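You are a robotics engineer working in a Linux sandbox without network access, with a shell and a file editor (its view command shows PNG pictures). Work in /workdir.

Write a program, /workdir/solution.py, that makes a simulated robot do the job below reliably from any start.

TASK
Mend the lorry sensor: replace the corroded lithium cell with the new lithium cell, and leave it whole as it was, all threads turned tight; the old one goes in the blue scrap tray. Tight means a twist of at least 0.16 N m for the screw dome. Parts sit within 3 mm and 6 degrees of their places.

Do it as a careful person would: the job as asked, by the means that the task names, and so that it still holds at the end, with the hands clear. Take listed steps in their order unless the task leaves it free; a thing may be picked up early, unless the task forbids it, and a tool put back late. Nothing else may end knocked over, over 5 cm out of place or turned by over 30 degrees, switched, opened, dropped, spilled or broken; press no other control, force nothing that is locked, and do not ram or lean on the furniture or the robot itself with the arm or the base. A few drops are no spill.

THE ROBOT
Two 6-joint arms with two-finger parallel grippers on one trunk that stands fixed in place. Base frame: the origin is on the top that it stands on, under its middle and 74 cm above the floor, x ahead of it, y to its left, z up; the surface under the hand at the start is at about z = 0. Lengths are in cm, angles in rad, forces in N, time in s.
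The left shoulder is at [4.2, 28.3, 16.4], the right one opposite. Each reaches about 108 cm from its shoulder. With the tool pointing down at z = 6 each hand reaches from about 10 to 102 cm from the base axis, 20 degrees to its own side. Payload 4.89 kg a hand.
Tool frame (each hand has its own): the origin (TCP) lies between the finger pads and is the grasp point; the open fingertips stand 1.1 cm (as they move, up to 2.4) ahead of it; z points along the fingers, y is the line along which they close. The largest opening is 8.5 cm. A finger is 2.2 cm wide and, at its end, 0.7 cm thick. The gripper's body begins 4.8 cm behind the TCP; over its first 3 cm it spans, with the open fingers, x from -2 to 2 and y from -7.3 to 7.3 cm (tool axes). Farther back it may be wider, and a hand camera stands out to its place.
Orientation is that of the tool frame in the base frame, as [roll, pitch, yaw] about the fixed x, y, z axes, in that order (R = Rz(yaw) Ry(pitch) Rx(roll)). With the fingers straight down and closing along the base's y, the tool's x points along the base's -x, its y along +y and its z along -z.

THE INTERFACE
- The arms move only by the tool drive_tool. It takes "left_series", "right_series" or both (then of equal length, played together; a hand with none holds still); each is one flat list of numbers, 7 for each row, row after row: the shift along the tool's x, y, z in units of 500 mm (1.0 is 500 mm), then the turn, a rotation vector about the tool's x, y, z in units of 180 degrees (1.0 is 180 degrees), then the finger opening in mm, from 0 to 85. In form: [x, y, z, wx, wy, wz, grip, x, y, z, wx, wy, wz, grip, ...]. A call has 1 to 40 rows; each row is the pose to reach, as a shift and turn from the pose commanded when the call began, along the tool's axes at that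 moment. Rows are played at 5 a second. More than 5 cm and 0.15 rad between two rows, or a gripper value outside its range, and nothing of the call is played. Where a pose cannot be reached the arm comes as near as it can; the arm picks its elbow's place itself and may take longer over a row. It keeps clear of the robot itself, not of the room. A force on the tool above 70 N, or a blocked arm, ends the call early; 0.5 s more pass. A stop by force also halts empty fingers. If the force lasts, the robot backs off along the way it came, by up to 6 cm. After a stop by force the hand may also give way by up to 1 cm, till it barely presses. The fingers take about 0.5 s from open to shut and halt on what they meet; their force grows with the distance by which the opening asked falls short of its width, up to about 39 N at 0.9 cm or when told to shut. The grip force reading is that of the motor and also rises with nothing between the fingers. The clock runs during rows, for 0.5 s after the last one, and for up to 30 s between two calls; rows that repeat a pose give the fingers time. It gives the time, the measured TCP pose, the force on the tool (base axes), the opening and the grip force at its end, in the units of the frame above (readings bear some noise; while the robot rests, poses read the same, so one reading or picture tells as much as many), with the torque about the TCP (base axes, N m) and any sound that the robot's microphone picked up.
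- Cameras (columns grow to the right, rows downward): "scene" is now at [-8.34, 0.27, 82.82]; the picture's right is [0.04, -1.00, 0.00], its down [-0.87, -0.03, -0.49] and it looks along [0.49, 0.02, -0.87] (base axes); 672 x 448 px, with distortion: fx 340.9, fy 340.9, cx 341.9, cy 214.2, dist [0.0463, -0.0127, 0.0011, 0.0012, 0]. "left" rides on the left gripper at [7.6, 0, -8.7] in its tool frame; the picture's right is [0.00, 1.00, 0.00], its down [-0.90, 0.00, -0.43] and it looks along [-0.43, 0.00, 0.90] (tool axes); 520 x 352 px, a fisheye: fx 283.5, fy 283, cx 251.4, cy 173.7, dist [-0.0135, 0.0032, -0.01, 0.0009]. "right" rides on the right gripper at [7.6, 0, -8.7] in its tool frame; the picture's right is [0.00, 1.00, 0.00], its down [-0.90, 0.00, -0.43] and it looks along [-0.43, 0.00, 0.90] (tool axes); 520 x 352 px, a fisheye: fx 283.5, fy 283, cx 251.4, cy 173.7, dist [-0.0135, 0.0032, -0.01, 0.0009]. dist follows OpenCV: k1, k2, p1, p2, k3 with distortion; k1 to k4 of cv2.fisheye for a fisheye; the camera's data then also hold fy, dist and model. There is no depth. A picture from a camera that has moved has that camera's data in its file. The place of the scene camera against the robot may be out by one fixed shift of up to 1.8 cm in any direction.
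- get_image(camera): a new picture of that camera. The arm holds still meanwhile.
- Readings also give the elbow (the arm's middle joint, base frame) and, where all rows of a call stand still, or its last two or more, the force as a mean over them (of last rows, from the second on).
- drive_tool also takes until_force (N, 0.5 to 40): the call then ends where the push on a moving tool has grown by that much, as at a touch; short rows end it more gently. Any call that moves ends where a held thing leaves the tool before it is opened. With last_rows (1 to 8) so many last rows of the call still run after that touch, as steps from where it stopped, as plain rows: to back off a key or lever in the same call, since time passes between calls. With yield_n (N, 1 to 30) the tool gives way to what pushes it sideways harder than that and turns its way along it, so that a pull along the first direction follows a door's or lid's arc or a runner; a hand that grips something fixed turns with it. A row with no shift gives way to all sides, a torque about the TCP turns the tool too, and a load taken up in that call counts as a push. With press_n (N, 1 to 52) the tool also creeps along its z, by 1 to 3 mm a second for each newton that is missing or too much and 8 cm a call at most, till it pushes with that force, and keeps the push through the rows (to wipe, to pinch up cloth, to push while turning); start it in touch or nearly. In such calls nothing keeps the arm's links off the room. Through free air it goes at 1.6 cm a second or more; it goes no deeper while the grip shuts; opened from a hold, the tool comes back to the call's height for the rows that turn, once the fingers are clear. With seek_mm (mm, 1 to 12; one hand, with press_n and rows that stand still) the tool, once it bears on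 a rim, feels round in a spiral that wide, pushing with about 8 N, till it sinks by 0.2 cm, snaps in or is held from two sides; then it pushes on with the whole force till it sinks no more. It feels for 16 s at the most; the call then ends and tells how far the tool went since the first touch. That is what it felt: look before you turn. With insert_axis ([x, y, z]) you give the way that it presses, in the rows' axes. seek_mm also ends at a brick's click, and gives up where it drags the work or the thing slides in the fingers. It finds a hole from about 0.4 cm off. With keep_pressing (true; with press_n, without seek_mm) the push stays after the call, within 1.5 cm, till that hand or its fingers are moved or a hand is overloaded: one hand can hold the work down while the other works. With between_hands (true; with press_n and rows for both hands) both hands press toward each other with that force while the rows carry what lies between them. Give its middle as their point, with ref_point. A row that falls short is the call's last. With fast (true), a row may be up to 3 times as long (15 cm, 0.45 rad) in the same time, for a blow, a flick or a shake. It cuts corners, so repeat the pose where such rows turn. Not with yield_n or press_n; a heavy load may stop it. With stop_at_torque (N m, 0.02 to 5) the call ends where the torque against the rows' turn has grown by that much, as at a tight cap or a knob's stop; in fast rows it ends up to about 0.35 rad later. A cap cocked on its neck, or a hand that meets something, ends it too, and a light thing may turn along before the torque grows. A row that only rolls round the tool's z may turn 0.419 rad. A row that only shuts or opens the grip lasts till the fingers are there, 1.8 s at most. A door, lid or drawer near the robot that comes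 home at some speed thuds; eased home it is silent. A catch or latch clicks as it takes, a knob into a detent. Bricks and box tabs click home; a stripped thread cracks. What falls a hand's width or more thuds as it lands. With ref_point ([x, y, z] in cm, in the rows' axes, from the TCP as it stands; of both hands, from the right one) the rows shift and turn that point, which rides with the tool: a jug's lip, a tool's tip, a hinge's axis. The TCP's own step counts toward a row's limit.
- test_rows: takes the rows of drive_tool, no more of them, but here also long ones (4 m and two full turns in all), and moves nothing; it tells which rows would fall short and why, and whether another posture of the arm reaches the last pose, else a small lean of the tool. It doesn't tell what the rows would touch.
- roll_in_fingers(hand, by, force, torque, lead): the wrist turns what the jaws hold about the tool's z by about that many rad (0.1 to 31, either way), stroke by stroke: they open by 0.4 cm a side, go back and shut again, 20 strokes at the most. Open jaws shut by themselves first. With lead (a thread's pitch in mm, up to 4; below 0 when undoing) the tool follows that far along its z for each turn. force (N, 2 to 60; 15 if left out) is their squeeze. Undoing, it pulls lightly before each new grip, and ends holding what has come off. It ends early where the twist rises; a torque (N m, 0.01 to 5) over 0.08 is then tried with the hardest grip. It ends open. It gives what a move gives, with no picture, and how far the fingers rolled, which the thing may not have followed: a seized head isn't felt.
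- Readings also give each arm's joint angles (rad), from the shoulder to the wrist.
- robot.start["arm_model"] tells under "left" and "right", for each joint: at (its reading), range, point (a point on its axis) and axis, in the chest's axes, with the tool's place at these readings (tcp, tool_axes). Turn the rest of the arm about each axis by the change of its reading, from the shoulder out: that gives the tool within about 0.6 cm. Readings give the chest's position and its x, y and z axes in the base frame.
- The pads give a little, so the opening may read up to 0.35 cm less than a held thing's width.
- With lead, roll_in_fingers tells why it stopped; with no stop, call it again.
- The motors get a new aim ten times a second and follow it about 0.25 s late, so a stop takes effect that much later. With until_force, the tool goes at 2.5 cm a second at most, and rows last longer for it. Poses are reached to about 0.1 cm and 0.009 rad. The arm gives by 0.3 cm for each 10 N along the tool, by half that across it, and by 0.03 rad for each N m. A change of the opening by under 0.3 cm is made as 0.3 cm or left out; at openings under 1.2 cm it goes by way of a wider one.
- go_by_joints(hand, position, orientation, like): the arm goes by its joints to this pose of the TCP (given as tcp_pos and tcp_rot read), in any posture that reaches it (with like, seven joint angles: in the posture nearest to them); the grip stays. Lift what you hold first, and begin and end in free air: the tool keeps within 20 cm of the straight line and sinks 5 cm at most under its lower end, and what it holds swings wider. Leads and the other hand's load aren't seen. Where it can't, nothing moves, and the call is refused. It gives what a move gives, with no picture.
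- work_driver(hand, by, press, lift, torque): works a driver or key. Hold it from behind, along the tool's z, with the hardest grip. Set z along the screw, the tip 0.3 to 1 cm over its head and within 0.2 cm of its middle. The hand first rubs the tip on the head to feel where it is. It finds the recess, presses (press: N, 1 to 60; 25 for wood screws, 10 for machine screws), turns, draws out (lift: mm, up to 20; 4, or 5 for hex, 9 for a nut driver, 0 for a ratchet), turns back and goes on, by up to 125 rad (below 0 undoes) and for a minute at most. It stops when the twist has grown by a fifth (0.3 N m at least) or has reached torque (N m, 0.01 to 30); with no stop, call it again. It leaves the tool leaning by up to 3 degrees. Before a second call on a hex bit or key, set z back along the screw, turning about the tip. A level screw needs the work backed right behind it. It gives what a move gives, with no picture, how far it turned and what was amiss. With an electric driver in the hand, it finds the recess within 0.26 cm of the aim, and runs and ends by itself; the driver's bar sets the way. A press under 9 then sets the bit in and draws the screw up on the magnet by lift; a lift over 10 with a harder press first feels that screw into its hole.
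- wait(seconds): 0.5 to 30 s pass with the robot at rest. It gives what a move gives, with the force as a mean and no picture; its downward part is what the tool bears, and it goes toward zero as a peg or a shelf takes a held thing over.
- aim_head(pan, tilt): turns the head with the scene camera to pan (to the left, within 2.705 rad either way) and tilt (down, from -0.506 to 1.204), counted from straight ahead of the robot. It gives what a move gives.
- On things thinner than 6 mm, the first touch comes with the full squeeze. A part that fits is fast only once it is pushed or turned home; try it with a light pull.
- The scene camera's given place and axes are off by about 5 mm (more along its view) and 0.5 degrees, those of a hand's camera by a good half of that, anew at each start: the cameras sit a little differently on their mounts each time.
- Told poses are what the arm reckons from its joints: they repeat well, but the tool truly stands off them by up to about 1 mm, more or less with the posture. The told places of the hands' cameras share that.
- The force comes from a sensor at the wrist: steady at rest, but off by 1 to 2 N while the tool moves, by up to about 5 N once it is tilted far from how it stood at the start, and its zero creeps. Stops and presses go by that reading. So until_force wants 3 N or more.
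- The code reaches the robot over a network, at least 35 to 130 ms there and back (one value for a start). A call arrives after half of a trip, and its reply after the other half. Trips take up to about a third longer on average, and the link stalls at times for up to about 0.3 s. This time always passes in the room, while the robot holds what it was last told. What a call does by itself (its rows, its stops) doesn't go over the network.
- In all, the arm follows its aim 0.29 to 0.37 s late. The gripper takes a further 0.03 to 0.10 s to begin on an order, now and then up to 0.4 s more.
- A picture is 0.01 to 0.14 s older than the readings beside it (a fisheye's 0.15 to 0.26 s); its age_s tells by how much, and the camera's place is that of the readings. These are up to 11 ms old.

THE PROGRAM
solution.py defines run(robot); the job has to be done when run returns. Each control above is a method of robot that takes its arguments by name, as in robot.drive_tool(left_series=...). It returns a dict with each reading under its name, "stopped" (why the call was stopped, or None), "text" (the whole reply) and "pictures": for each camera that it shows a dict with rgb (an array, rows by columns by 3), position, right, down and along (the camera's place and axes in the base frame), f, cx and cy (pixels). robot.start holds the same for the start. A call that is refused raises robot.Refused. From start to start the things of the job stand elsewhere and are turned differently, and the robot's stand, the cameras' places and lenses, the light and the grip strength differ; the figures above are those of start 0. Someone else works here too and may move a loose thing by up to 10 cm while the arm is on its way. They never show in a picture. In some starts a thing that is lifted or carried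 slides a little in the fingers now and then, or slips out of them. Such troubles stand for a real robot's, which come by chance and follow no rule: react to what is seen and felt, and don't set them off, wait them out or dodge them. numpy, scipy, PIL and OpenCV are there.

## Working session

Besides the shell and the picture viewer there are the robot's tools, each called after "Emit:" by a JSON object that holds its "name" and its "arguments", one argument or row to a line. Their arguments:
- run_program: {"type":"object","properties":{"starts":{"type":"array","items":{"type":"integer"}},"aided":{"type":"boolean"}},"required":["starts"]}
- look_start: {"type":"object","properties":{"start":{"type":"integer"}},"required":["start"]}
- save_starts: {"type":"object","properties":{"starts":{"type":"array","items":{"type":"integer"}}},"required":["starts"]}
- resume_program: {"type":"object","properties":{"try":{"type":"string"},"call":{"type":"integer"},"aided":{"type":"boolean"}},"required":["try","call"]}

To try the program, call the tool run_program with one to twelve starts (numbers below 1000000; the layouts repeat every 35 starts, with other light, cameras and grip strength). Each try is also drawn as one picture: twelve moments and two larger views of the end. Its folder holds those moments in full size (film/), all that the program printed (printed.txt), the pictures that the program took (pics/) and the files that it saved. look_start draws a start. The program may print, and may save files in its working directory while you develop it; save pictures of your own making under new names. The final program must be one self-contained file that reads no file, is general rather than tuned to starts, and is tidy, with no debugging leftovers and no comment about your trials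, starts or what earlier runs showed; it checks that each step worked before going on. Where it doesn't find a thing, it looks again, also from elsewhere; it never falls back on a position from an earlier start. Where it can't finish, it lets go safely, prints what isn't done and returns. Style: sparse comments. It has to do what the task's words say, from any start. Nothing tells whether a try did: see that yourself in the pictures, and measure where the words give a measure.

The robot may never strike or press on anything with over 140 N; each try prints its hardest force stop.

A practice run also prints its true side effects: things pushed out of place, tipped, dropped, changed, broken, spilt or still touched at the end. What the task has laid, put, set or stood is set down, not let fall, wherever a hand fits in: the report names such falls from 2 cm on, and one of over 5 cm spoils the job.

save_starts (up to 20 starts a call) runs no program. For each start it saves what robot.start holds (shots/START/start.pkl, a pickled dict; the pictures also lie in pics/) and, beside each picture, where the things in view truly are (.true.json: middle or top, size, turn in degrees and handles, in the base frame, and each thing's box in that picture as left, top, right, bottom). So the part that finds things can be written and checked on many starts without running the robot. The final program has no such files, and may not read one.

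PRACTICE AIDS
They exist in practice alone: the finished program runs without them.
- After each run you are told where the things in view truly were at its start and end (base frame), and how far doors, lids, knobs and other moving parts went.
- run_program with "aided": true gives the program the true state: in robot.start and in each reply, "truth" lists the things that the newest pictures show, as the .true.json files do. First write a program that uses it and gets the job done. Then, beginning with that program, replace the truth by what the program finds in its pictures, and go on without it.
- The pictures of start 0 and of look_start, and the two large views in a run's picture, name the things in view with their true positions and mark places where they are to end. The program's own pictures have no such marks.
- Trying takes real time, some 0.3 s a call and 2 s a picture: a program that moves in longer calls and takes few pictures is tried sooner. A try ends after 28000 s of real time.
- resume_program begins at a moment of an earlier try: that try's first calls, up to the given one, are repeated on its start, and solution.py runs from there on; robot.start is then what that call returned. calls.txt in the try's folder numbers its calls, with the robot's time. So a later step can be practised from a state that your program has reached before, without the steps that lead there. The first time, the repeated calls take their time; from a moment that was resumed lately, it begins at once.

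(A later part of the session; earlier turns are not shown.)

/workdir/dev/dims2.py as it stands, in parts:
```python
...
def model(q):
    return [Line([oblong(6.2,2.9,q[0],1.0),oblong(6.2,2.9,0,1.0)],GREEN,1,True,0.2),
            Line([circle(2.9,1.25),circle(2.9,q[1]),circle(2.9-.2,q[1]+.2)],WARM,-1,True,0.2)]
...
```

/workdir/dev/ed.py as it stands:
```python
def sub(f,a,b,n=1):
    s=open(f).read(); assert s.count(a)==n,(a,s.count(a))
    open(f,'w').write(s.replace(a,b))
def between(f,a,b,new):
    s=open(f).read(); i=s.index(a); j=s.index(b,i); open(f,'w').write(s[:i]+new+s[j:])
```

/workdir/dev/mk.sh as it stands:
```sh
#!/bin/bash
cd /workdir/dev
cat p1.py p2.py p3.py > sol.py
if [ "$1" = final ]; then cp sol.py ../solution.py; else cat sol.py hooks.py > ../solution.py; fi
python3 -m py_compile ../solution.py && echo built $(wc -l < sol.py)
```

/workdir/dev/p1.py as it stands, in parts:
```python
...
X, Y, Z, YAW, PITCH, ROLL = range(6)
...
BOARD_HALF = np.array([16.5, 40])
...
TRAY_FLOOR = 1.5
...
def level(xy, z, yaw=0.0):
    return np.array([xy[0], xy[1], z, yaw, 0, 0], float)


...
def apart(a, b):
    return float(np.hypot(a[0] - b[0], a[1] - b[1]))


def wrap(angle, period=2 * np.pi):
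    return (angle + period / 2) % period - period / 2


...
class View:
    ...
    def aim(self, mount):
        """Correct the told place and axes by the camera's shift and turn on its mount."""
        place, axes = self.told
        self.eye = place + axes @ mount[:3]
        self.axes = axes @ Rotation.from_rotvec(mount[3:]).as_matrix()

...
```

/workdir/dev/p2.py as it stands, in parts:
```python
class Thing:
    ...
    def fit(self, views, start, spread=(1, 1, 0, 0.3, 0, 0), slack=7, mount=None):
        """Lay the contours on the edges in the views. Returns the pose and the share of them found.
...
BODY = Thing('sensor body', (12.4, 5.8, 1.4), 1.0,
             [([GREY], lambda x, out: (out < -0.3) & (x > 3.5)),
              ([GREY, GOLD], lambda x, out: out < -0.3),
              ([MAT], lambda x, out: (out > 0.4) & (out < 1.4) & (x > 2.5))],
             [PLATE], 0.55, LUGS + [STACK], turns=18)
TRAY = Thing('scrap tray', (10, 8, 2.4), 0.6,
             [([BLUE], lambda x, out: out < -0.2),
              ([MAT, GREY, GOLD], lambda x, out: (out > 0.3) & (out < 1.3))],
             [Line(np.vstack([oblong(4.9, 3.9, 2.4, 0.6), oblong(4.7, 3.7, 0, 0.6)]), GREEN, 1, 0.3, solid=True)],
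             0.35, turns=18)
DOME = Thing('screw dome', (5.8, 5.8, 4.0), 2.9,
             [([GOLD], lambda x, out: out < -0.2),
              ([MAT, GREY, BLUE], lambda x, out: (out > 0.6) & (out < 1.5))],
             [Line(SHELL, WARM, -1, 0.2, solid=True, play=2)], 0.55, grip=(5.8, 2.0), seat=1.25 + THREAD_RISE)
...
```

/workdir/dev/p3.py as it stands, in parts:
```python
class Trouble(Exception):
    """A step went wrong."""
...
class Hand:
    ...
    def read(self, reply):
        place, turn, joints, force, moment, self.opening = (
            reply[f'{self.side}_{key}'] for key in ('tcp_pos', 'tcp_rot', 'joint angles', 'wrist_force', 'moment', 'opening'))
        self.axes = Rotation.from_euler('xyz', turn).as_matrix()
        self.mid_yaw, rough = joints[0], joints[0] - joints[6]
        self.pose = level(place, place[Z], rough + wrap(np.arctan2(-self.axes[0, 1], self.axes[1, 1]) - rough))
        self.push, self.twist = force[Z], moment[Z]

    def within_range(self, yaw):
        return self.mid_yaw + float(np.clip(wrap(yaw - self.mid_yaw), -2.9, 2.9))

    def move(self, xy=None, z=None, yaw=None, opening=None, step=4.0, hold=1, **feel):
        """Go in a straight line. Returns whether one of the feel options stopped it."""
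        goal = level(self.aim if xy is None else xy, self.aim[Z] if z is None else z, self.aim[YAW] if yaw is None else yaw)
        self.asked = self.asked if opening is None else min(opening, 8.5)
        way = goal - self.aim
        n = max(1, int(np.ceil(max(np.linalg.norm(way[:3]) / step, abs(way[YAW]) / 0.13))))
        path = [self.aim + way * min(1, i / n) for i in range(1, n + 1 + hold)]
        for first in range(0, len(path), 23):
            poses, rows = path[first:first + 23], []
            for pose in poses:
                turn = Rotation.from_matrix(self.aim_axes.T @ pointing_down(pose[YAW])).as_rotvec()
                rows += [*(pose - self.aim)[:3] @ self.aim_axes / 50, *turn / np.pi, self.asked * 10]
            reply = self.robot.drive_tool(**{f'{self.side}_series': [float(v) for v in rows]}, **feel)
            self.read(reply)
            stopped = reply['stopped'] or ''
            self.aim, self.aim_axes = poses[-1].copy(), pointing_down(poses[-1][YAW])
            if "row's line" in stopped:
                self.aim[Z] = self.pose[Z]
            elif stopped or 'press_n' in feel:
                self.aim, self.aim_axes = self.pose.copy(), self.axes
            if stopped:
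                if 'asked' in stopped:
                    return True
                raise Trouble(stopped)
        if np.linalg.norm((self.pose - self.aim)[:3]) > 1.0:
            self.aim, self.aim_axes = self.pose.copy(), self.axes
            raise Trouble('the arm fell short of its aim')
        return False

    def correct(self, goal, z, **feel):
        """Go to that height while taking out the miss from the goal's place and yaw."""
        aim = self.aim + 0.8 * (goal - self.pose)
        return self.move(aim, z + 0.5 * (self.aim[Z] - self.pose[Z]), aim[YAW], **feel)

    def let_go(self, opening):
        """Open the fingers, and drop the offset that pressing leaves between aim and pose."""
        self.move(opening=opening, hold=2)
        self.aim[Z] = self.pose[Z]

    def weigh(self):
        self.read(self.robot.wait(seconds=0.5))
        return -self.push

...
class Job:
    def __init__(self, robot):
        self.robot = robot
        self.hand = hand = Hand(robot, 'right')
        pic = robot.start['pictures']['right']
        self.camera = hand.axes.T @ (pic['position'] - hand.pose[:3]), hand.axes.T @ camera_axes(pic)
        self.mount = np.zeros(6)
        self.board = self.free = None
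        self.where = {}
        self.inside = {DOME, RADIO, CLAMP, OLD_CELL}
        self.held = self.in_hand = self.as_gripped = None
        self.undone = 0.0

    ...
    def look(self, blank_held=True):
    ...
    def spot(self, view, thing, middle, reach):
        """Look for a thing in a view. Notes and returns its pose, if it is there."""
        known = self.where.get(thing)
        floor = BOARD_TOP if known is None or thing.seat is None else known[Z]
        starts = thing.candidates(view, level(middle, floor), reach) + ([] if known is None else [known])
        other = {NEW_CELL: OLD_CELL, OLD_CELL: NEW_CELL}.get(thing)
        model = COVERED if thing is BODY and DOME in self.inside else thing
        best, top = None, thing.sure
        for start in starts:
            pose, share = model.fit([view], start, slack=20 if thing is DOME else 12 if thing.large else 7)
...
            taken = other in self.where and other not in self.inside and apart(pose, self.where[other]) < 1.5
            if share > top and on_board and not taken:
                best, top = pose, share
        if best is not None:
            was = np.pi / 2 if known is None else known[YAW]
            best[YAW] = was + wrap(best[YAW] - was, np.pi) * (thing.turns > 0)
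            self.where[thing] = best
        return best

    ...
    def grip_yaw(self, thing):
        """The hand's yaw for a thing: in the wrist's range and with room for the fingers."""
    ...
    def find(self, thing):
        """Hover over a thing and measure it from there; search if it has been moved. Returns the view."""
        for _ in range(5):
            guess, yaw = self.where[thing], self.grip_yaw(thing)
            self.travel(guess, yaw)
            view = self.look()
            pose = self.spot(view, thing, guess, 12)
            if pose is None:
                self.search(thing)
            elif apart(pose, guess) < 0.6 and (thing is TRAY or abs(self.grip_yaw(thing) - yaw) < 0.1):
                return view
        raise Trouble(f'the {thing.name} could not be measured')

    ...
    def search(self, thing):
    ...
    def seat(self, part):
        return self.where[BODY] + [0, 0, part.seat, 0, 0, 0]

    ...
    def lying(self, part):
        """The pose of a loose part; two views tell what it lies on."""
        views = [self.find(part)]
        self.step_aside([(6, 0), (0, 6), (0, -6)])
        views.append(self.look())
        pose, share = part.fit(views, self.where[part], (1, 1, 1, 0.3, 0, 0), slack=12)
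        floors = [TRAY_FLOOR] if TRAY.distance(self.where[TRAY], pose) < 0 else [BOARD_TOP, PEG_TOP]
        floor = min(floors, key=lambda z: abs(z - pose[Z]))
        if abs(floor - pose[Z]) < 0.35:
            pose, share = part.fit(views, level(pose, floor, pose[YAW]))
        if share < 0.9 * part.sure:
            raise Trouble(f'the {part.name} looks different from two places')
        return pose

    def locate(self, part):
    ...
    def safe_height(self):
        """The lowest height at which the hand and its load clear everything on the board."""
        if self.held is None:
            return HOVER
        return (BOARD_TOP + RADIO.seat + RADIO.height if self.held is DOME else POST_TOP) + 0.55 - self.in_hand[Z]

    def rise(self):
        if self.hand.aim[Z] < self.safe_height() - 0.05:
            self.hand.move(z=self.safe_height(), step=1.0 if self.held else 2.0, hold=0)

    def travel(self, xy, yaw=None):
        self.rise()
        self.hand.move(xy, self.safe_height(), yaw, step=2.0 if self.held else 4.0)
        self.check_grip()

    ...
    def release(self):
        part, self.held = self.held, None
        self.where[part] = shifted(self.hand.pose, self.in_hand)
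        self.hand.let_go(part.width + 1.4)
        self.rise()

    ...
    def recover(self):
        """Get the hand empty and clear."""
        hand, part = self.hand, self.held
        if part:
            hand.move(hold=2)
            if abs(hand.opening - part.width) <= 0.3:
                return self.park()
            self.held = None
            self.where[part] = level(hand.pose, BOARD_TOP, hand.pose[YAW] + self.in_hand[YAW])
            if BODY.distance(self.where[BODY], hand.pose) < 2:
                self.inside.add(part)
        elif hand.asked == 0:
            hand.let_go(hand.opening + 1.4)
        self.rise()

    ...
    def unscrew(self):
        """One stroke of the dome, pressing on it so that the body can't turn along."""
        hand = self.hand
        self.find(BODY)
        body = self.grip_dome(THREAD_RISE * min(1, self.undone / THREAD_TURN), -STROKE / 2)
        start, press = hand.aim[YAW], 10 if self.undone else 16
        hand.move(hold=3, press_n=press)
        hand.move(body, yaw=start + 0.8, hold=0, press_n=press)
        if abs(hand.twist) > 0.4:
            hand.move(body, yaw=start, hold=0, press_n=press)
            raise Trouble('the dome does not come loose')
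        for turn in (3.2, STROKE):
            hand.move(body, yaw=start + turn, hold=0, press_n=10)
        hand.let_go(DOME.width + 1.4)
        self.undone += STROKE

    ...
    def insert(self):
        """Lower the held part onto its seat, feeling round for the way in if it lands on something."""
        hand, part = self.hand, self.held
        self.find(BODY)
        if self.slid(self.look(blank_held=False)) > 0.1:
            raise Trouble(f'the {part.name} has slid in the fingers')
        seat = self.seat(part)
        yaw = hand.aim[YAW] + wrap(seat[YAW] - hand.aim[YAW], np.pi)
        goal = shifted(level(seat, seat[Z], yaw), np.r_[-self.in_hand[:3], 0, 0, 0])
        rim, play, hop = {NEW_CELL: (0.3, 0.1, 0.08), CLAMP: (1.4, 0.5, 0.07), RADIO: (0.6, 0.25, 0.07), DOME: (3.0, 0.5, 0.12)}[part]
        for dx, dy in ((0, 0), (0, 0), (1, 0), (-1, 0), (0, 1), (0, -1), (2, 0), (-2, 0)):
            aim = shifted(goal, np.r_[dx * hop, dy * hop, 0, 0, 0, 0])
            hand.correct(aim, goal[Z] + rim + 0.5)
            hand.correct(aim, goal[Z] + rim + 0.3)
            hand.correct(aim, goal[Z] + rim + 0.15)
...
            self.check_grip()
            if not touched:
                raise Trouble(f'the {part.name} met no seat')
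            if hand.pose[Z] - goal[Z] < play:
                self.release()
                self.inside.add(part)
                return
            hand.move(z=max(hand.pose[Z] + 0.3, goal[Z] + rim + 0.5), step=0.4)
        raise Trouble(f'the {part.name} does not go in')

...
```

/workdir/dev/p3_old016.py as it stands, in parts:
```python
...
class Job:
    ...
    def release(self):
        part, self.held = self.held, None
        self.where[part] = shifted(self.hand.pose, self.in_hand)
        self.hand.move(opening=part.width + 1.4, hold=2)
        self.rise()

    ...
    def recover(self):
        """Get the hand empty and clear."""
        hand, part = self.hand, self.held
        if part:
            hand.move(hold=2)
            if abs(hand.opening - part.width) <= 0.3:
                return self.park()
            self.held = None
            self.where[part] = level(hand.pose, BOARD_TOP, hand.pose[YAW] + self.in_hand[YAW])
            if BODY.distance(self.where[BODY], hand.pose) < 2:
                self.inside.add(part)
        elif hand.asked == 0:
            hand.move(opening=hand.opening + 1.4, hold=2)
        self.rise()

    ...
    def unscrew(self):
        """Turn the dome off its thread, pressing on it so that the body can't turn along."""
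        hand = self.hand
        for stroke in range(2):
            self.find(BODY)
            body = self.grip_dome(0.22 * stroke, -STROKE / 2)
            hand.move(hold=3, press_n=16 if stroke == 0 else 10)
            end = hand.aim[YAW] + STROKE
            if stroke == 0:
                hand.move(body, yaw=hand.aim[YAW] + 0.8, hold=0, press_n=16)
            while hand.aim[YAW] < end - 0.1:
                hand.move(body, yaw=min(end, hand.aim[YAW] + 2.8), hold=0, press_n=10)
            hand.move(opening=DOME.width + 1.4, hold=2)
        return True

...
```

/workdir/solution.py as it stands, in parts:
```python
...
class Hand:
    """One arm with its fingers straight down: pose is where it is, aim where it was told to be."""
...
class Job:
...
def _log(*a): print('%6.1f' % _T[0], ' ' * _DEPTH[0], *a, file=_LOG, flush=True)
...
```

```bash
cd /workdir/dev && python3 - <<'E'
from ed import *
f='p3.py'
between(f,"        if np.linalg.norm((self.pose - self.aim)[:3]) > 1.0:","    def correct(",'''        if apart(self.pose, self.aim) > 1.0 or abs(self.pose[Z] - self.aim[Z]) > 2.0:
            self.aim, self.aim_axes = self.pose.copy(), self.axes
            raise Trouble('the arm fell short of its aim')
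        if hold and abs(self.pose[Z] - self.aim[Z]) > 0.2 and abs(self.push) < 3:
            self.aim[Z] = self.pose[Z]  # pressing leaves the arm's own aim lower than it was told
        return False

''')
between(f,"    def let_go(self, opening):","    def weigh(self):","")
sub(f,"hand.let_go(DOME.width + 1.4)","hand.move(opening=DOME.width + 1.4, hold=2)",2)
sub(f,"self.hand.let_go(part.width + 1.4)","self.hand.move(opening=part.width + 1.4, hold=2)")
sub(f,"hand.let_go(hand.opening + 1.4)","hand.move(opening=hand.opening + 1.4, hold=2)")
between(f,"    def rise(self):","    def travel(",'''    def rise(self):
        for _ in range(2):
            if self.hand.pose[Z] < self.safe_height() - 0.2:
                self.hand.move(z=self.safe_height(), step=1.0 if self.held else 2.0)

''')
between(f,"        best, top = None, thing.sure","        if best is not None:",'''        wrong = self.ruled_out + ([self.where[other]] if other in self.where and other not in self.inside else [])
        best, top = None, -np.inf
        for start in starts:
            pose, share = model.fit([view], start, slack=20 if thing is DOME else 12 if thing.large else 7)
            on_board = (np.abs(pose[:2] - self.board) < BOARD_HALF + (0, 2)).all()
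            merit = share - (0 if known is None else 0.025 * min(apart(pose, known), 10))
            if share > thing.sure and merit > top and on_board and all(apart(pose, place) > 1.5 for place in wrong):
                best, top = pose, merit
''')
sub(f,"        self.where = {}\n","        self.where, self.ruled_out = {}, []\n")
between(f,"        for _ in range(5):\n            guess, yaw","        raise Trouble(f'the {thing.name} could not",'''        self.ruled_out, turn = [], 0
        for _ in range(7):
            guess, yaw = self.where[thing], self.grip_yaw(thing)
            self.travel(guess, self.hand.within_range(yaw + turn))
            view = self.look()
            pose = self.spot(view, thing, guess, 12)
            if pose is None:
                self.ruled_out += [guess] if turn else []
                self.search(thing)
                turn = np.pi if apart(self.where[thing], guess) < 1.5 else 0  # glare depends on the side
            elif apart(pose, guess) < 0.6 and (thing is TRAY or abs(self.grip_yaw(thing) - yaw) < 0.1):
                return view
''')
sub(f,'''        floors = [TRAY_FLOOR]''','''        if share < 0.9 * part.sure:
            raise Trouble(f'the {part.name} looks different from two places')
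        floors = [TRAY_FLOOR]''')
sub(f,'''        if abs(floor - pose[Z]) < 0.35:
            pose, share = part.fit(views, level(pose, floor, pose[YAW]))
        if share < 0.9 * part.sure:
            raise Trouble(f'the {part.name} looks different from two places')
        return pose
''','''        return part.fit(views, level(pose, floor, pose[YAW]))[0] if abs(floor - pose[Z]) < 0.4 else pose
''')
sub(f,"        yaw = hand.aim[YAW] + wrap(seat[YAW] - hand.aim[YAW], np.pi)\n","        yaw = self.grip_yaw(BODY)\n        if abs(yaw - hand.aim[YAW]) > 0.2:\n            self.travel(seat, yaw)\n")
E
sed -n '/def grip_yaw/,/def find/p' p3.py; sed -n '/def insert/,/def put_in/p' p3.py
```

```text
    def grip_yaw(self, thing):
        """The hand's yaw for a thing: in the wrist's range and with room for the fingers."""
        hand, pose, along_body = self.hand, self.where[thing], self.where[BODY][YAW]
        if thing is TRAY:
            return hand.within_range(pose[YAW] + np.pi / 2) if self.held is None else hand.aim[YAW]
        if thing.turns:
            flips = (0, np.pi) if thing is not BODY else (self.in_hand[YAW] if self.held else 0,)
            flip = min(flips, key=lambda f: max(abs(wrap(a - f - hand.mid_yaw)) for a in (pose[YAW], along_body)))
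            return hand.within_range(pose[YAW] - flip)

        def room(yaw):
            tips = placed(box((-1, 1), np.array([-1, 1]) * (thing.width / 2 + 1.5), (0,)), level(pose, 0, yaw))
            return min(2.0, *(other.distance(place, tips).min() for other, place in self.where.items()
                              if other is not thing and other not in self.inside))
        return max((np.pi / 2 + turn for turn in (0, -0.5, 0.5, -1.0, 1.0, -1.57)), key=room)

    def find(self, thing):
    def insert(self):
        """Lower the held part onto its seat, feeling round for the way in if it lands on something."""
        hand, part = self.hand, self.held
        self.find(BODY)
        if self.slid(self.look(blank_held=False)) > 0.1:
            raise Trouble(f'the {part.name} has slid in the fingers')
        seat = self.seat(part)
        yaw = self.grip_yaw(BODY)
        if abs(yaw - hand.aim[YAW]) > 0.2:
            self.travel(seat, yaw)
        goal = shifted(level(seat, seat[Z], yaw), np.r_[-self.in_hand[:3], 0, 0, 0])
        rim, play, hop = {NEW_CELL: (0.3, 0.1, 0.08), CLAMP: (1.4, 0.5, 0.07), RADIO: (0.6, 0.25, 0.07), DOME: (3.0, 0.5, 0.12)}[part]
        for dx, dy in ((0, 0), (0, 0), (1, 0), (-1, 0), (0, 1), (0, -1), (2, 0), (-2, 0)):
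            aim = shifted(goal, np.r_[dx * hop, dy * hop, 0, 0, 0, 0])
            hand.correct(aim, goal[Z] + rim + 0.5)
            hand.correct(aim, goal[Z] + rim + 0.3)
            hand.correct(aim, goal[Z] + rim + 0.15)
            touched = hand.move(z=goal[Z] - 0.8, step=0.12, hold=0, until_force=5)
            self.check_grip()
            if not touched:
                raise Trouble(f'the {part.name} met no seat')
            if hand.pose[Z] - goal[Z] < play:
                self.release()
                self.inside.add(part)
                return
            hand.move(z=max(hand.pose[Z] + 0.3, goal[Z] + rim + 0.5), step=0.4)
        raise Trouble(f'the {part.name} does not go in')

    def put_in(self, part):
```

```bash
cd /workdir/dev && ./mk.sh
```

```text
built 933
```

Emit:
{"name": "run_program", "arguments": {
  "starts": [125,126,127,128,129,130,131,132,133,134,144,150]
}}

```text
start 125: the program ran to its end; ended at 476 s after 293 calls; force stops 0; side effects: none; picture: runs/021_start125/film.png
truly, at the start (base frame, cm): lorry sensor body middle [26.8, 0.6, 3.2], turned -119.0 degrees; new lithium cell middle [37.9, -8.2, 2.3], turned -90.0 degrees; screw dome middle [26.8, 0.6, 4.4], turned -119.0 degrees; blue scrap tray top [30.0, -19.2, 1.5], turned -90.0 degrees; lorry sensor leaflet middle [59.8, 4.0, 13.3], turned -90.0 degrees; scrap tray middle [30.0, -19.2, 2.3], turned -90.0 degrees; green parts board middle [31.8, 6.8, 1.0], turned -90.0 degrees
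truly, at the end (base frame, cm): lorry sensor body middle [26.8, 0.7, 3.2], turned -118.0 degrees; new lithium cell middle [26.9, 0.7, 3.5], turned -117.0 degrees; screw dome middle [26.8, 0.7, 4.4], turned -76.0 degrees; corroded lithium cell middle [29.8, -19.2, 1.9], turned -119.0 degrees; blue scrap tray top [30.0, -19.2, 1.5], turned -90.0 degrees; scrap tray middle [30.0, -19.2, 2.3], turned -90.0 degrees; green parts board middle [31.8, 6.8, 1.0], turned -90.0 degrees; lorry sensor leaflet middle [59.8, 4.0, 13.3], turned -90.0 degrees
The sensor is mended and the corroded cell is in the tray.
t=476 pics 63

start 126: the program ran to its end; ended at 473 s after 296 calls; force stops 0; side effects: none; picture: runs/021_start126/film.png
truly, at the start (base frame, cm): lorry sensor body middle [37.6, 9.2, 3.2], turned -62.0 degrees; new lithium cell middle [38.5, -9.4, 2.3], turned -89.0 degrees; screw dome middle [37.6, 9.2, 4.4], turned -62.0 degrees; blue scrap tray top [30.6, -20.5, 1.5], turned -89.0 degrees; lorry sensor leaflet middle [59.8, 4.0, 13.3], turned -90.0 degrees; scrap tray middle [30.6, -20.5, 2.3], turned -89.0 degrees; green parts board middle [32.3, 5.5, 1.0], turned -89.0 degrees
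truly, at the end (base frame, cm): lorry sensor body middle [37.8, 9.2, 3.2], turned -62.0 degrees; new lithium cell middle [37.8, 9.3, 3.5], turned -61.0 degrees; screw dome middle [37.8, 9.2, 4.4], turned 67.0 degrees; corroded lithium cell middle [30.6, -20.6, 1.9], turned -57.0 degrees; blue scrap tray top [30.6, -20.5, 1.5], turned -89.0 degrees; scrap tray middle [30.6, -20.5, 2.3], turned -89.0 degrees; green parts board middle [32.3, 5.5, 1.0], turned -89.0 degrees; lorry sensor leaflet middle [59.8, 4.0, 13.3], turned -90.0 degrees
The sensor is mended and the corroded cell is in the tray.
t=473 pics 64

start 127: the program ran to its end; ended at 451 s after 290 calls; force stops 0; side effects: none; picture: runs/021_start127/film.png
truly, at the start (base frame, cm): lorry sensor body middle [21.8, 8.2, 3.2], turned -81.0 degrees; new lithium cell middle [37.9, -6.7, 2.3], turned -89.0 degrees; screw dome middle [21.8, 8.2, 4.4], turned -81.0 degrees; blue scrap tray top [30.1, -17.8, 1.5], turned -89.0 degrees; lorry sensor leaflet middle [59.8, 9.0, 13.3], turned -90.0 degrees; scrap tray middle [30.1, -17.8, 2.3], turned -89.0 degrees; green parts board middle [31.6, 8.2, 1.0], turned -89.0 degrees
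truly, at the end (base frame, cm): lorry sensor body middle [21.7, 8.3, 3.2], turned -76.0 degrees; new lithium cell middle [21.7, 8.3, 3.5], turned -76.0 degrees; screw dome middle [21.7, 8.3, 4.4], turned 63.0 degrees; corroded lithium cell middle [30.1, -17.9, 1.9], turned -80.0 degrees; blue scrap tray top [30.1, -17.8, 1.5], turned -89.0 degrees; scrap tray middle [30.1, -17.8, 2.3], turned -89.0 degrees; green parts board middle [31.6, 8.2, 1.0], turned -89.0 degrees; lorry sensor leaflet middle [59.8, 9.0, 13.3], turned -90.0 degrees
The sensor is mended and the corroded cell is in the tray.
t=451 pics 63

start 128: the program ran to its end; ended at 454 s after 294 calls; force stops 0; side effects: none; picture: runs/021_start128/film.png
truly, at the start (base frame, cm): lorry sensor body middle [34.0, 8.2, 3.2], turned -81.0 degrees; new lithium cell middle [38.3, -2.6, 2.3], turned -91.0 degrees; screw dome middle [34.0, 8.2, 4.4], turned -81.0 degrees; blue scrap tray top [30.2, -13.5, 1.5], turned -91.0 degrees; lorry sensor leaflet middle [59.8, 14.0, 13.3], turned -90.0 degrees; green parts board middle [32.5, 12.5, 1.0], turned -91.0 degrees; scrap tray middle [30.2, -13.5, 2.3], turned -91.0 degrees
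truly, at the end (base frame, cm): lorry sensor body middle [34.1, 8.3, 3.2], turned -79.0 degrees; new lithium cell middle [34.1, 8.4, 3.5], turned -79.0 degrees; screw dome middle [34.1, 8.3, 4.4], turned 60.0 degrees; corroded lithium cell middle [30.1, -13.6, 1.9], turned -81.0 degrees; blue scrap tray top [30.2, -13.5, 1.5], turned -91.0 degrees; scrap tray middle [30.2, -13.5, 2.3], turned -91.0 degrees; green parts board middle [32.5, 12.5, 1.0], turned -91.0 degrees; lorry sensor leaflet middle [59.8, 14.0, 13.3], turned -90.0 degrees
The sensor is mended and the corroded cell is in the tray.
t=454 pics 62

start 129: the program ran to its end; ended at 440 s after 294 calls; force stops 0; side effects: none; picture: runs/021_start129/film.png
truly, at the start (base frame, cm): lorry sensor body middle [32.4, 15.0, 3.2], turned -65.0 degrees; new lithium cell middle [37.3, -5.4, 2.3], turned -91.0 degrees; screw dome middle [32.4, 15.0, 4.4], turned -65.0 degrees; blue scrap tray top [29.1, -16.3, 1.5], turned -91.0 degrees; lorry sensor leaflet middle [60.3, 11.9, 13.3], turned -90.0 degrees; green parts board middle [31.5, 9.6, 1.0], turned -91.0 degrees; scrap tray middle [29.1, -16.3, 2.3], turned -91.0 degrees
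truly, at the end (base frame, cm): lorry sensor body middle [32.2, 15.1, 3.2], turned -63.0 degrees; screw dome middle [32.2, 15.1, 4.4], turned 91.0 degrees; corroded lithium cell middle [29.2, -16.5, 1.9], turned -65.0 degrees; blue scrap tray top [29.1, -16.3, 1.5], turned -91.0 degrees; scrap tray middle [29.1, -16.3, 2.3], turned -91.0 degrees; green parts board middle [31.5, 9.7, 1.0], turned -91.0 degrees; lorry sensor leaflet middle [60.3, 11.9, 13.3], turned -90.0 degrees
The sensor is mended and the corroded cell is in the tray.
t=440 pics 63

start 130: the program ran to its end; ended at 455 s after 290 calls; force stops 0; side effects: none; picture: runs/021_start130/film.png
truly, at the start (base frame, cm): lorry sensor body middle [29.8, 17.0, 3.2], turned -137.0 degrees; new lithium cell middle [39.0, -6.0, 2.3], turned -90.0 degrees; screw dome middle [29.8, 17.0, 4.4], turned -137.0 degrees; blue scrap tray top [31.0, -17.0, 1.5], turned -90.0 degrees; lorry sensor leaflet middle [59.8, 9.0, 13.3], turned -90.0 degrees; scrap tray middle [31.0, -17.0, 2.3], turned -90.0 degrees; green parts board middle [33.0, 9.0, 1.0], turned -90.0 degrees
truly, at the end (base frame, cm): lorry sensor body middle [29.7, 17.1, 3.2], turned -133.0 degrees; new lithium cell middle [29.8, 17.1, 3.5], turned -133.0 degrees; screw dome middle [29.7, 17.1, 4.4], turned -79.0 degrees; corroded lithium cell middle [31.1, -17.0, 1.9], turned -137.0 degrees; blue scrap tray top [31.0, -17.0, 1.5], turned -90.0 degrees; scrap tray middle [31.0, -17.0, 2.3], turned -90.0 degrees; green parts board middle [33.0, 9.0, 1.0], turned -90.0 degrees; lorry sensor leaflet middle [59.8, 9.0, 13.3], turned -90.0 degrees
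The sensor is mended and the corroded cell is in the tray.
t=455 pics 63

start 131: the program ran to its end; ended at 450 s after 287 calls; force stops 0; side effects: none; picture: runs/021_start131/film.png
truly, at the start (base frame, cm): lorry sensor body middle [36.8, 20.7, 3.2], turned -127.0 degrees; new lithium cell middle [39.0, -1.0, 2.3], turned -90.0 degrees; screw dome middle [36.8, 20.7, 4.4], turned -127.0 degrees; blue scrap tray top [31.0, -12.0, 1.5], turned -90.0 degrees; lorry sensor leaflet middle [59.8, 14.0, 13.3], turned -90.0 degrees; green parts board middle [33.0, 14.0, 1.0], turned -90.0 degrees; scrap tray middle [31.0, -12.0, 2.3], turned -90.0 degrees
truly, at the end (base frame, cm): lorry sensor body middle [36.8, 20.7, 3.2], turned -124.0 degrees; new lithium cell middle [36.9, 20.7, 3.5], turned -124.0 degrees; screw dome middle [36.8, 20.7, 4.4], turned -102.0 degrees; corroded lithium cell middle [31.0, -12.1, 1.9], turned -127.0 degrees; blue scrap tray top [31.0, -12.0, 1.5], turned -90.0 degrees; scrap tray middle [31.0, -12.0, 2.3], turned -90.0 degrees; green parts board middle [33.0, 14.0, 1.0], turned -90.0 degrees; lorry sensor leaflet middle [59.8, 14.0, 13.3], turned -90.0 degrees
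The sensor is mended and the corroded cell is in the tray.
t=450 pics 63

start 132: the program ran to its end; ended at 467 s after 292 calls; force stops 0; side effects: none; picture: runs/021_start132/film.png
truly, at the start (base frame, cm): lorry sensor body middle [42.5, 14.1, 3.2], turned -60.0 degrees; new lithium cell middle [39.0, -1.0, 2.3], turned -90.0 degrees; screw dome middle [42.5, 14.1, 4.4], turned -60.0 degrees; blue scrap tray top [29.3, -2.2, 1.5], turned -153.0 degrees; lorry sensor leaflet middle [59.8, 14.0, 13.3], turned -90.0 degrees; scrap tray middle [29.3, -2.2, 2.3], turned -153.0 degrees; green parts board middle [33.0, 14.0, 1.0], turned -90.0 degrees
truly, at the end (base frame, cm): lorry sensor body middle [42.4, 14.1, 3.2], turned -57.0 degrees; new lithium cell middle [42.3, 14.1, 3.5], turned 2.0 degrees; screw dome middle [42.4, 14.1, 4.4], turned 102.0 degrees; corroded lithium cell middle [29.3, -2.4, 1.9], turned -58.0 degrees; blue scrap tray top [29.3, -2.2, 1.5], turned -153.0 degrees; scrap tray middle [29.3, -2.2, 2.3], turned -153.0 degrees; green parts board middle [33.0, 14.0, 1.0], turned -90.0 degrees; lorry sensor leaflet middle [59.8, 14.0, 13.3], turned -90.0 degrees
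The sensor is mended and the corroded cell is in the tray.
t=466 pics 63

start 133: the program ran to its end; ended at 448 s after 292 calls; force stops 0; side effects: none; picture: runs/021_start133/film.png
truly, at the start (base frame, cm): lorry sensor body middle [29.5, 19.5, 3.2], turned -53.0 degrees; new lithium cell middle [39.0, -1.0, 2.3], turned -90.0 degrees; screw dome middle [29.5, 19.5, 4.4], turned -53.0 degrees; blue scrap tray top [31.0, -12.0, 1.5], turned -90.0 degrees; lorry sensor leaflet middle [60.2, 12.2, 13.3], turned -90.0 degrees; green parts board middle [33.0, 14.0, 1.0], turned -90.0 degrees; scrap tray middle [31.0, -12.0, 2.3], turned -90.0 degrees
truly, at the end (base frame, cm): lorry sensor body middle [29.5, 19.8, 3.2], turned -51.0 degrees; new lithium cell middle [29.5, 19.8, 3.5], turned -51.0 degrees; screw dome middle [29.5, 19.8, 4.4], turned 117.0 degrees; corroded lithium cell middle [31.1, -12.2, 1.9], turned -52.0 degrees; blue scrap tray top [31.0, -12.0, 1.5], turned -90.0 degrees; scrap tray middle [31.0, -12.0, 2.3], turned -90.0 degrees; green parts board middle [33.0, 14.0, 1.0], turned -90.0 degrees; lorry sensor leaflet middle [60.2, 12.2, 13.3], turned -90.0 degrees
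The sensor is mended and the corroded cell is in the tray.
t=448 pics 63

start 134: the program ran to its end; ended at 468 s after 288 calls; force stops 0; side effects: none; picture: runs/021_start134/film.png
truly, at the start (base frame, cm): lorry sensor body middle [29.6, -0.6, 3.2], turned -143.0 degrees; new lithium cell middle [37.8, -9.3, 2.3], turned -90.0 degrees; screw dome middle [29.6, -0.6, 4.4], turned -143.0 degrees; blue scrap tray top [29.8, -20.3, 1.5], turned -90.0 degrees; lorry sensor leaflet middle [59.8, 9.0, 13.3], turned -90.0 degrees; green parts board middle [31.7, 5.7, 1.0], turned -90.0 degrees
truly, at the end (base frame, cm): lorry sensor body middle [29.7, -0.4, 3.2], turned -141.0 degrees; new lithium cell middle [29.7, -0.4, 3.5], turned -140.0 degrees; screw dome middle [29.7, -0.4, 4.4], turned -93.0 degrees; corroded lithium cell middle [29.9, -20.4, 1.9], turned -143.0 degrees; blue scrap tray top [29.8, -20.3, 1.5], turned -90.0 degrees; scrap tray middle [29.8, -20.3, 2.3], turned -90.0 degrees; green parts board middle [31.7, 5.7, 1.0], turned -90.0 degrees; lorry sensor leaflet middle [59.8, 9.0, 13.3], turned -90.0 degrees
The sensor is mended and the corroded cell is in the tray.
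t=468 pics 62

start 144: the program ran to its end; ended at 453 s after 293 calls; force stops 0; side effects: none; picture: runs/021_start144/film.png
truly, at the start (base frame, cm): lorry sensor body middle [37.7, 13.2, 3.2], turned -103.0 degrees; new lithium cell middle [39.0, -6.0, 2.3], turned -90.0 degrees; screw dome middle [37.7, 13.2, 4.4], turned -103.0 degrees; blue scrap tray top [29.2, -1.2, 1.5], turned 151.0 degrees; lorry sensor leaflet middle [60.0, 8.5, 13.3], turned -90.0 degrees; scrap tray middle [29.2, -1.2, 2.3], turned 151.0 degrees; green parts board middle [33.0, 9.0, 1.0], turned -90.0 degrees
truly, at the end (base frame, cm): lorry sensor body middle [37.9, 13.3, 3.2], turned -100.0 degrees; new lithium cell middle [37.9, 13.3, 3.5], turned -100.0 degrees; screw dome middle [37.9, 13.3, 4.4], turned -40.0 degrees; corroded lithium cell middle [29.0, -1.4, 1.9], turned -102.0 degrees; blue scrap tray top [29.2, -1.2, 1.5], turned 151.0 degrees; scrap tray middle [29.2, -1.2, 2.3], turned 151.0 degrees; green parts board middle [33.0, 9.0, 1.0], turned -90.0 degrees; lorry sensor leaflet middle [60.0, 8.5, 13.3], turned -90.0 degrees
The sensor is mended and the corroded cell is in the tray.
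t=453 pics 63

start 150: the program ran to its end; ended at 501 s after 295 calls; force stops 0; side effects: none; picture: runs/021_start150/film.png
truly, at the start (base frame, cm): lorry sensor body middle [42.3, 5.4, 3.2], turned -114.0 degrees; new lithium cell middle [39.0, -6.0, 2.3], turned -90.0 degrees; screw dome middle [42.3, 5.4, 4.4], turned -114.0 degrees; blue scrap tray top [29.4, -0.5, 1.5], turned 150.0 degrees; lorry sensor leaflet middle [59.8, 9.0, 13.3], turned -90.0 degrees; scrap tray middle [29.4, -0.5, 2.3], turned 150.0 degrees; green parts board middle [33.0, 9.0, 1.0], turned -90.0 degrees
truly, at the end (base frame, cm): lorry sensor body middle [42.4, 5.5, 3.2], turned -111.0 degrees; new lithium cell middle [42.4, 5.5, 3.5], turned -112.0 degrees; screw dome middle [42.4, 5.5, 4.4], turned -63.0 degrees; corroded lithium cell middle [29.3, -0.7, 1.9], turned -114.0 degrees; blue scrap tray top [29.4, -0.5, 1.5], turned 150.0 degrees; scrap tray middle [29.4, -0.5, 2.3], turned 150.0 degrees; green parts board middle [33.0, 9.0, 1.0], turned -90.0 degrees; lorry sensor leaflet middle [59.8, 9.0, 13.3], turned -90.0 degrees
The sensor is mended and the corroded cell is in the tray.
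t=501 pics 63
```

```bash
cd /workdir/runs && grep "fit new cell" 021_start129/log.txt | cut -c1-130; cat > ../dev/st.py <<'E'
import glob,sys,re
for p in sys.argv[1:]:
  for r in sorted(glob.glob(f'/workdir/runs/{p}*/log.txt')):
    L=open(r).read().split('\n')
    i=[k for k,l in enumerate(L) if "{'press_n': 15}" in l]
    tw=[]
    if i:
        for l in L[i[-1]+1:]:
            m=re.search(r'#\d+ .*F \[.*, (.*)\] M (\S+)',l)
            if not m: break
            tw.append(m[2])
    ins=[];cur=None
    for l in L:
        if '> insert' in l: cur=0
        elif cur is not None and "until_force': 5" in l and 'TOUCH' in l: cur+=1
        elif cur is not None and ('> release' in l or 'TROUBLE' in l): ins.append(cur); cur=None
    w=[float(l.split()[-1]) for l in L if '= weigh' in l]
    dw=[float(b.split()[-1])-float(a.split()[-1]) for a,b in zip(L,L[1:]) if 0]
    W=[];last=None
    for l in L:
        if '= grip' in l: last=float(l.split()[-1])
        elif '= weigh' in l and last is not None and prev.count('#') and 'until' not in prev: W.append(round(float(l.split()[-1])-last,1)); last=None
        prev=l
    z=[l for l in L if 'fit screw dome' in l and ',' in l.split('[')[1]]
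    print(r.split('/')[-2][-8:],'ins',ins,'dW',W,'twist',' '.join(tw),'domez',z[-1].split('->')[1].split()[-3] if z else '')
E
python3 ../dev/st.py 020 021
```

```text
 229.5      fit new cell [view32,view33] [37.26 -5.18  1.1   1.57] -> [37.26 -5.54  1.81  1.57] 0.83
 229.5      fit new cell [view32,view33] [37.26 -5.54  1.9   1.57] -> [37.24 -5.59  1.9   1.57] 0.75
 238.8      fit new cell [view34] [37.28 -5.59  1.9   1.57] -> [37.29 -5.64  1.9   1.57] 0.89
 245.2       fit new cell [view36] [32.24 14.73  5.61  2.01] -> [32.2  14.79  5.61  2.01] 1.00
 254.6      fit new cell [view37] [32.27 14.89  3.1   2.01] -> [32.27 14.87  3.1   2.01] 0.97
start112 ins [2, 1, 1, 1] dW [0.6, 0.2, 0.5, 0.7] twist -0.01 0.07 0.28 0.45 domez 1.6
start113 ins [2, 1, 1, 1] dW [0.4, 0.1, 1.0, 0.4] twist 0.08 0.26 0.45 domez 2.36
start114 ins [1, 1, 1, 1] dW [0.8, 0.4, 0.4, 1.1] twist -0.03 0.3 0.37 0.52 domez 2.35
start116 ins [1, 1, 1, 1] dW [0.7, 0.3, 1.0, 0.1] twist 0.22 0.3 0.29 0.28 0.42 0.47 domez 2.38
start117 ins [1, 1, 1, 1] dW [1.0, 0.0, 0.4, 0.3] twist -0.16 0.27 0.28 0.28 0.29 0.28 0.52 domez 2.36
start118 ins [1, 1, 1, 1] dW [1.0, 0.5, -0.4, -0.2] twist -0.04 0.28 0.29 0.72 domez 2.33
start119 ins [1, 1, 1, 1] dW [1.3, -0.3, 0.6, 0.6] twist 0.07 0.33 0.47 domez 2.39
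start120 ins [1, 1, 1, 1] dW [0.8, 0.2, 0.6, 0.3] twist -0.06 0.28 0.65 domez 2.38
start121 ins [2, 1, 1, 1] dW [0.4, 0.4, 0.4, 0.9] twist -0.05 0.28 0.35 0.43 domez 2.34
start122 ins [1, 1, 1, 1] dW [1.5, 0.8, 1.1, 1.2] twist 0.15 0.33 0.32 0.4 0.46 domez 2.31
start123 ins [1, 1, 1, 1] dW [0.5, 0.7, 1.0, 0.5] twist 0.04 0.31 0.55 domez 2.32
start124 ins [1, 1, 1, 1] dW [0.0, 0.2, 0.9, 0.0] twist 0.02 0.31 0.31 0.36 0.46 domez 2.31
start125 ins [1, 1, 1, 1] dW [0.7, 0.7, 0.6, 0.7] twist -0.03 0.23 0.2 0.31 0.31 0.38 0.44 domez 2.32
start126 ins [1, 1, 1, 1] dW [1.1, -0.3, 0.7, 0.0] twist 0.03 0.27 0.31 0.3 0.3 0.32 0.31 0.44 domez 2.35
start127 ins [1, 1, 1, 1] dW [-0.1, 0.8, 0.2, 1.1] twist 0.03 0.3 0.52 domez 2.35
start128 ins [1, 1, 1, 1] dW [0.0, 0.0, 0.2, 0.7] twist -0.06 0.15 0.28 0.31 0.23 0.32 0.31 0.32 0.47 domez 2.33
start129 ins [1, 1, 1, 1] dW [0.7, 0.3, 0.7, 0.4] twist -0.2 0.12 0.22 0.28 0.3 0.28 0.37 0.47 domez 2.3
start130 ins [1, 1, 1, 1] dW [0.3, 0.1, 0.3, 1.0] twist -0.02 0.29 0.29 0.67 domez 2.34
start131 ins [1, 1, 1, 1] dW [0.7, 0.5, 0.4, 0.2] twist 0.08 0.28 0.2 0.48 domez 2.32
start132 ins [1, 1, 1, 1] dW [0.7, 0.5, 0.3, 0.4] twist -0.04 0.21 0.25 0.3 0.39 0.51 domez 2.36
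start133 ins [1, 1, 1, 1] dW [1.1, 0.8, 0.5, 0.5] twist -0.09 0.25 0.26 0.26 0.4 0.43 domez 2.35
start134 ins [1, 1, 1, 1] dW [0.4, -0.2, 1.0, 1.3] twist -0.08 0.27 0.29 0.76 domez 2.29
start144 ins [1, 1, 1, 1] dW [0.9, 0.8, 0.8, -0.2] twist -0.01 0.29 0.51 domez 1.4
start150 ins [1, 1, 1, 1] dW [0.8, 1.3, 1.2, 1.0] twist -0.16 0.24 0.28 0.4 0.41 0.56 domez 2.35
```

```bash
cd /workdir/dev && cat > inject.py <<'E'

# ---- fault injection (practice only): let a carried part fall
_JOB = [None]; _PLAN = {}
_init = Job.__init__
def _init2(self, robot):
    _init(self, robot); _JOB[0] = self
    rng = np.random.default_rng(int(robot.start['pictures']['scene']['rgb'].sum()))
    opts = OPTS
    part, nth = opts[rng.integers(len(opts))]
    _PLAN.update(part=part, nth=nth, f=float(rng.choice(FRACS)), picks=0, done=False)
    print('INJECT', part.name, 'pick', nth, 'at', _PLAN['f'])
Job.__init__ = _init2
_pick = Job.pick
def _pick2(self, part, pose):
    _pick(self, part, pose)
    if part is _PLAN['part']: _PLAN['picks'] += 1
Job.pick = _pick2
_mv = Hand.move
def _mv2(self, xy=None, z=None, yaw=None, **k):
    job = _JOB[0]
    if job and not _PLAN['done'] and job.held is _PLAN['part'] and _PLAN['picks'] == _PLAN['nth'] and xy is not None:
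        _PLAN['done'] = True; f = _PLAN['f']
        _mv(self, self.aim[:2] + f * (np.asarray(xy[:2]) - self.aim[:2]), z, None if yaw is None else self.aim[YAW] + f * (yaw - self.aim[YAW]), **k)
        _mv(self, opening=job.held.width + 0.4, hold=2); _mv(self, opening=0, hold=3)
        _log('DROPPED at', self.pose[:4], 'body', job.where[BODY][:4])
        raise Trouble('slipped (injected)')
    return _mv(self, xy, z, yaw, **k)
Hand.move = _mv2
E
cat > mki.sh <<'E'
#!/bin/bash
cd /workdir/dev; ./mk.sh; echo "OPTS = $1; FRACS = $2" >> ../solution.py; cat inject.py >> ../solution.py; python3 -m py_compile ../solution.py
E
chmod +x mki.sh; ./mki.sh "[(DOME,1),(DOME,2),(RADIO,1),(RADIO,2),(CLAMP,1),(CLAMP,2),(OLD_CELL,1),(NEW_CELL,1)]" "[0,0.15,0.3,0.5,0.7,0.85,1]"
```

```text
built 933
```

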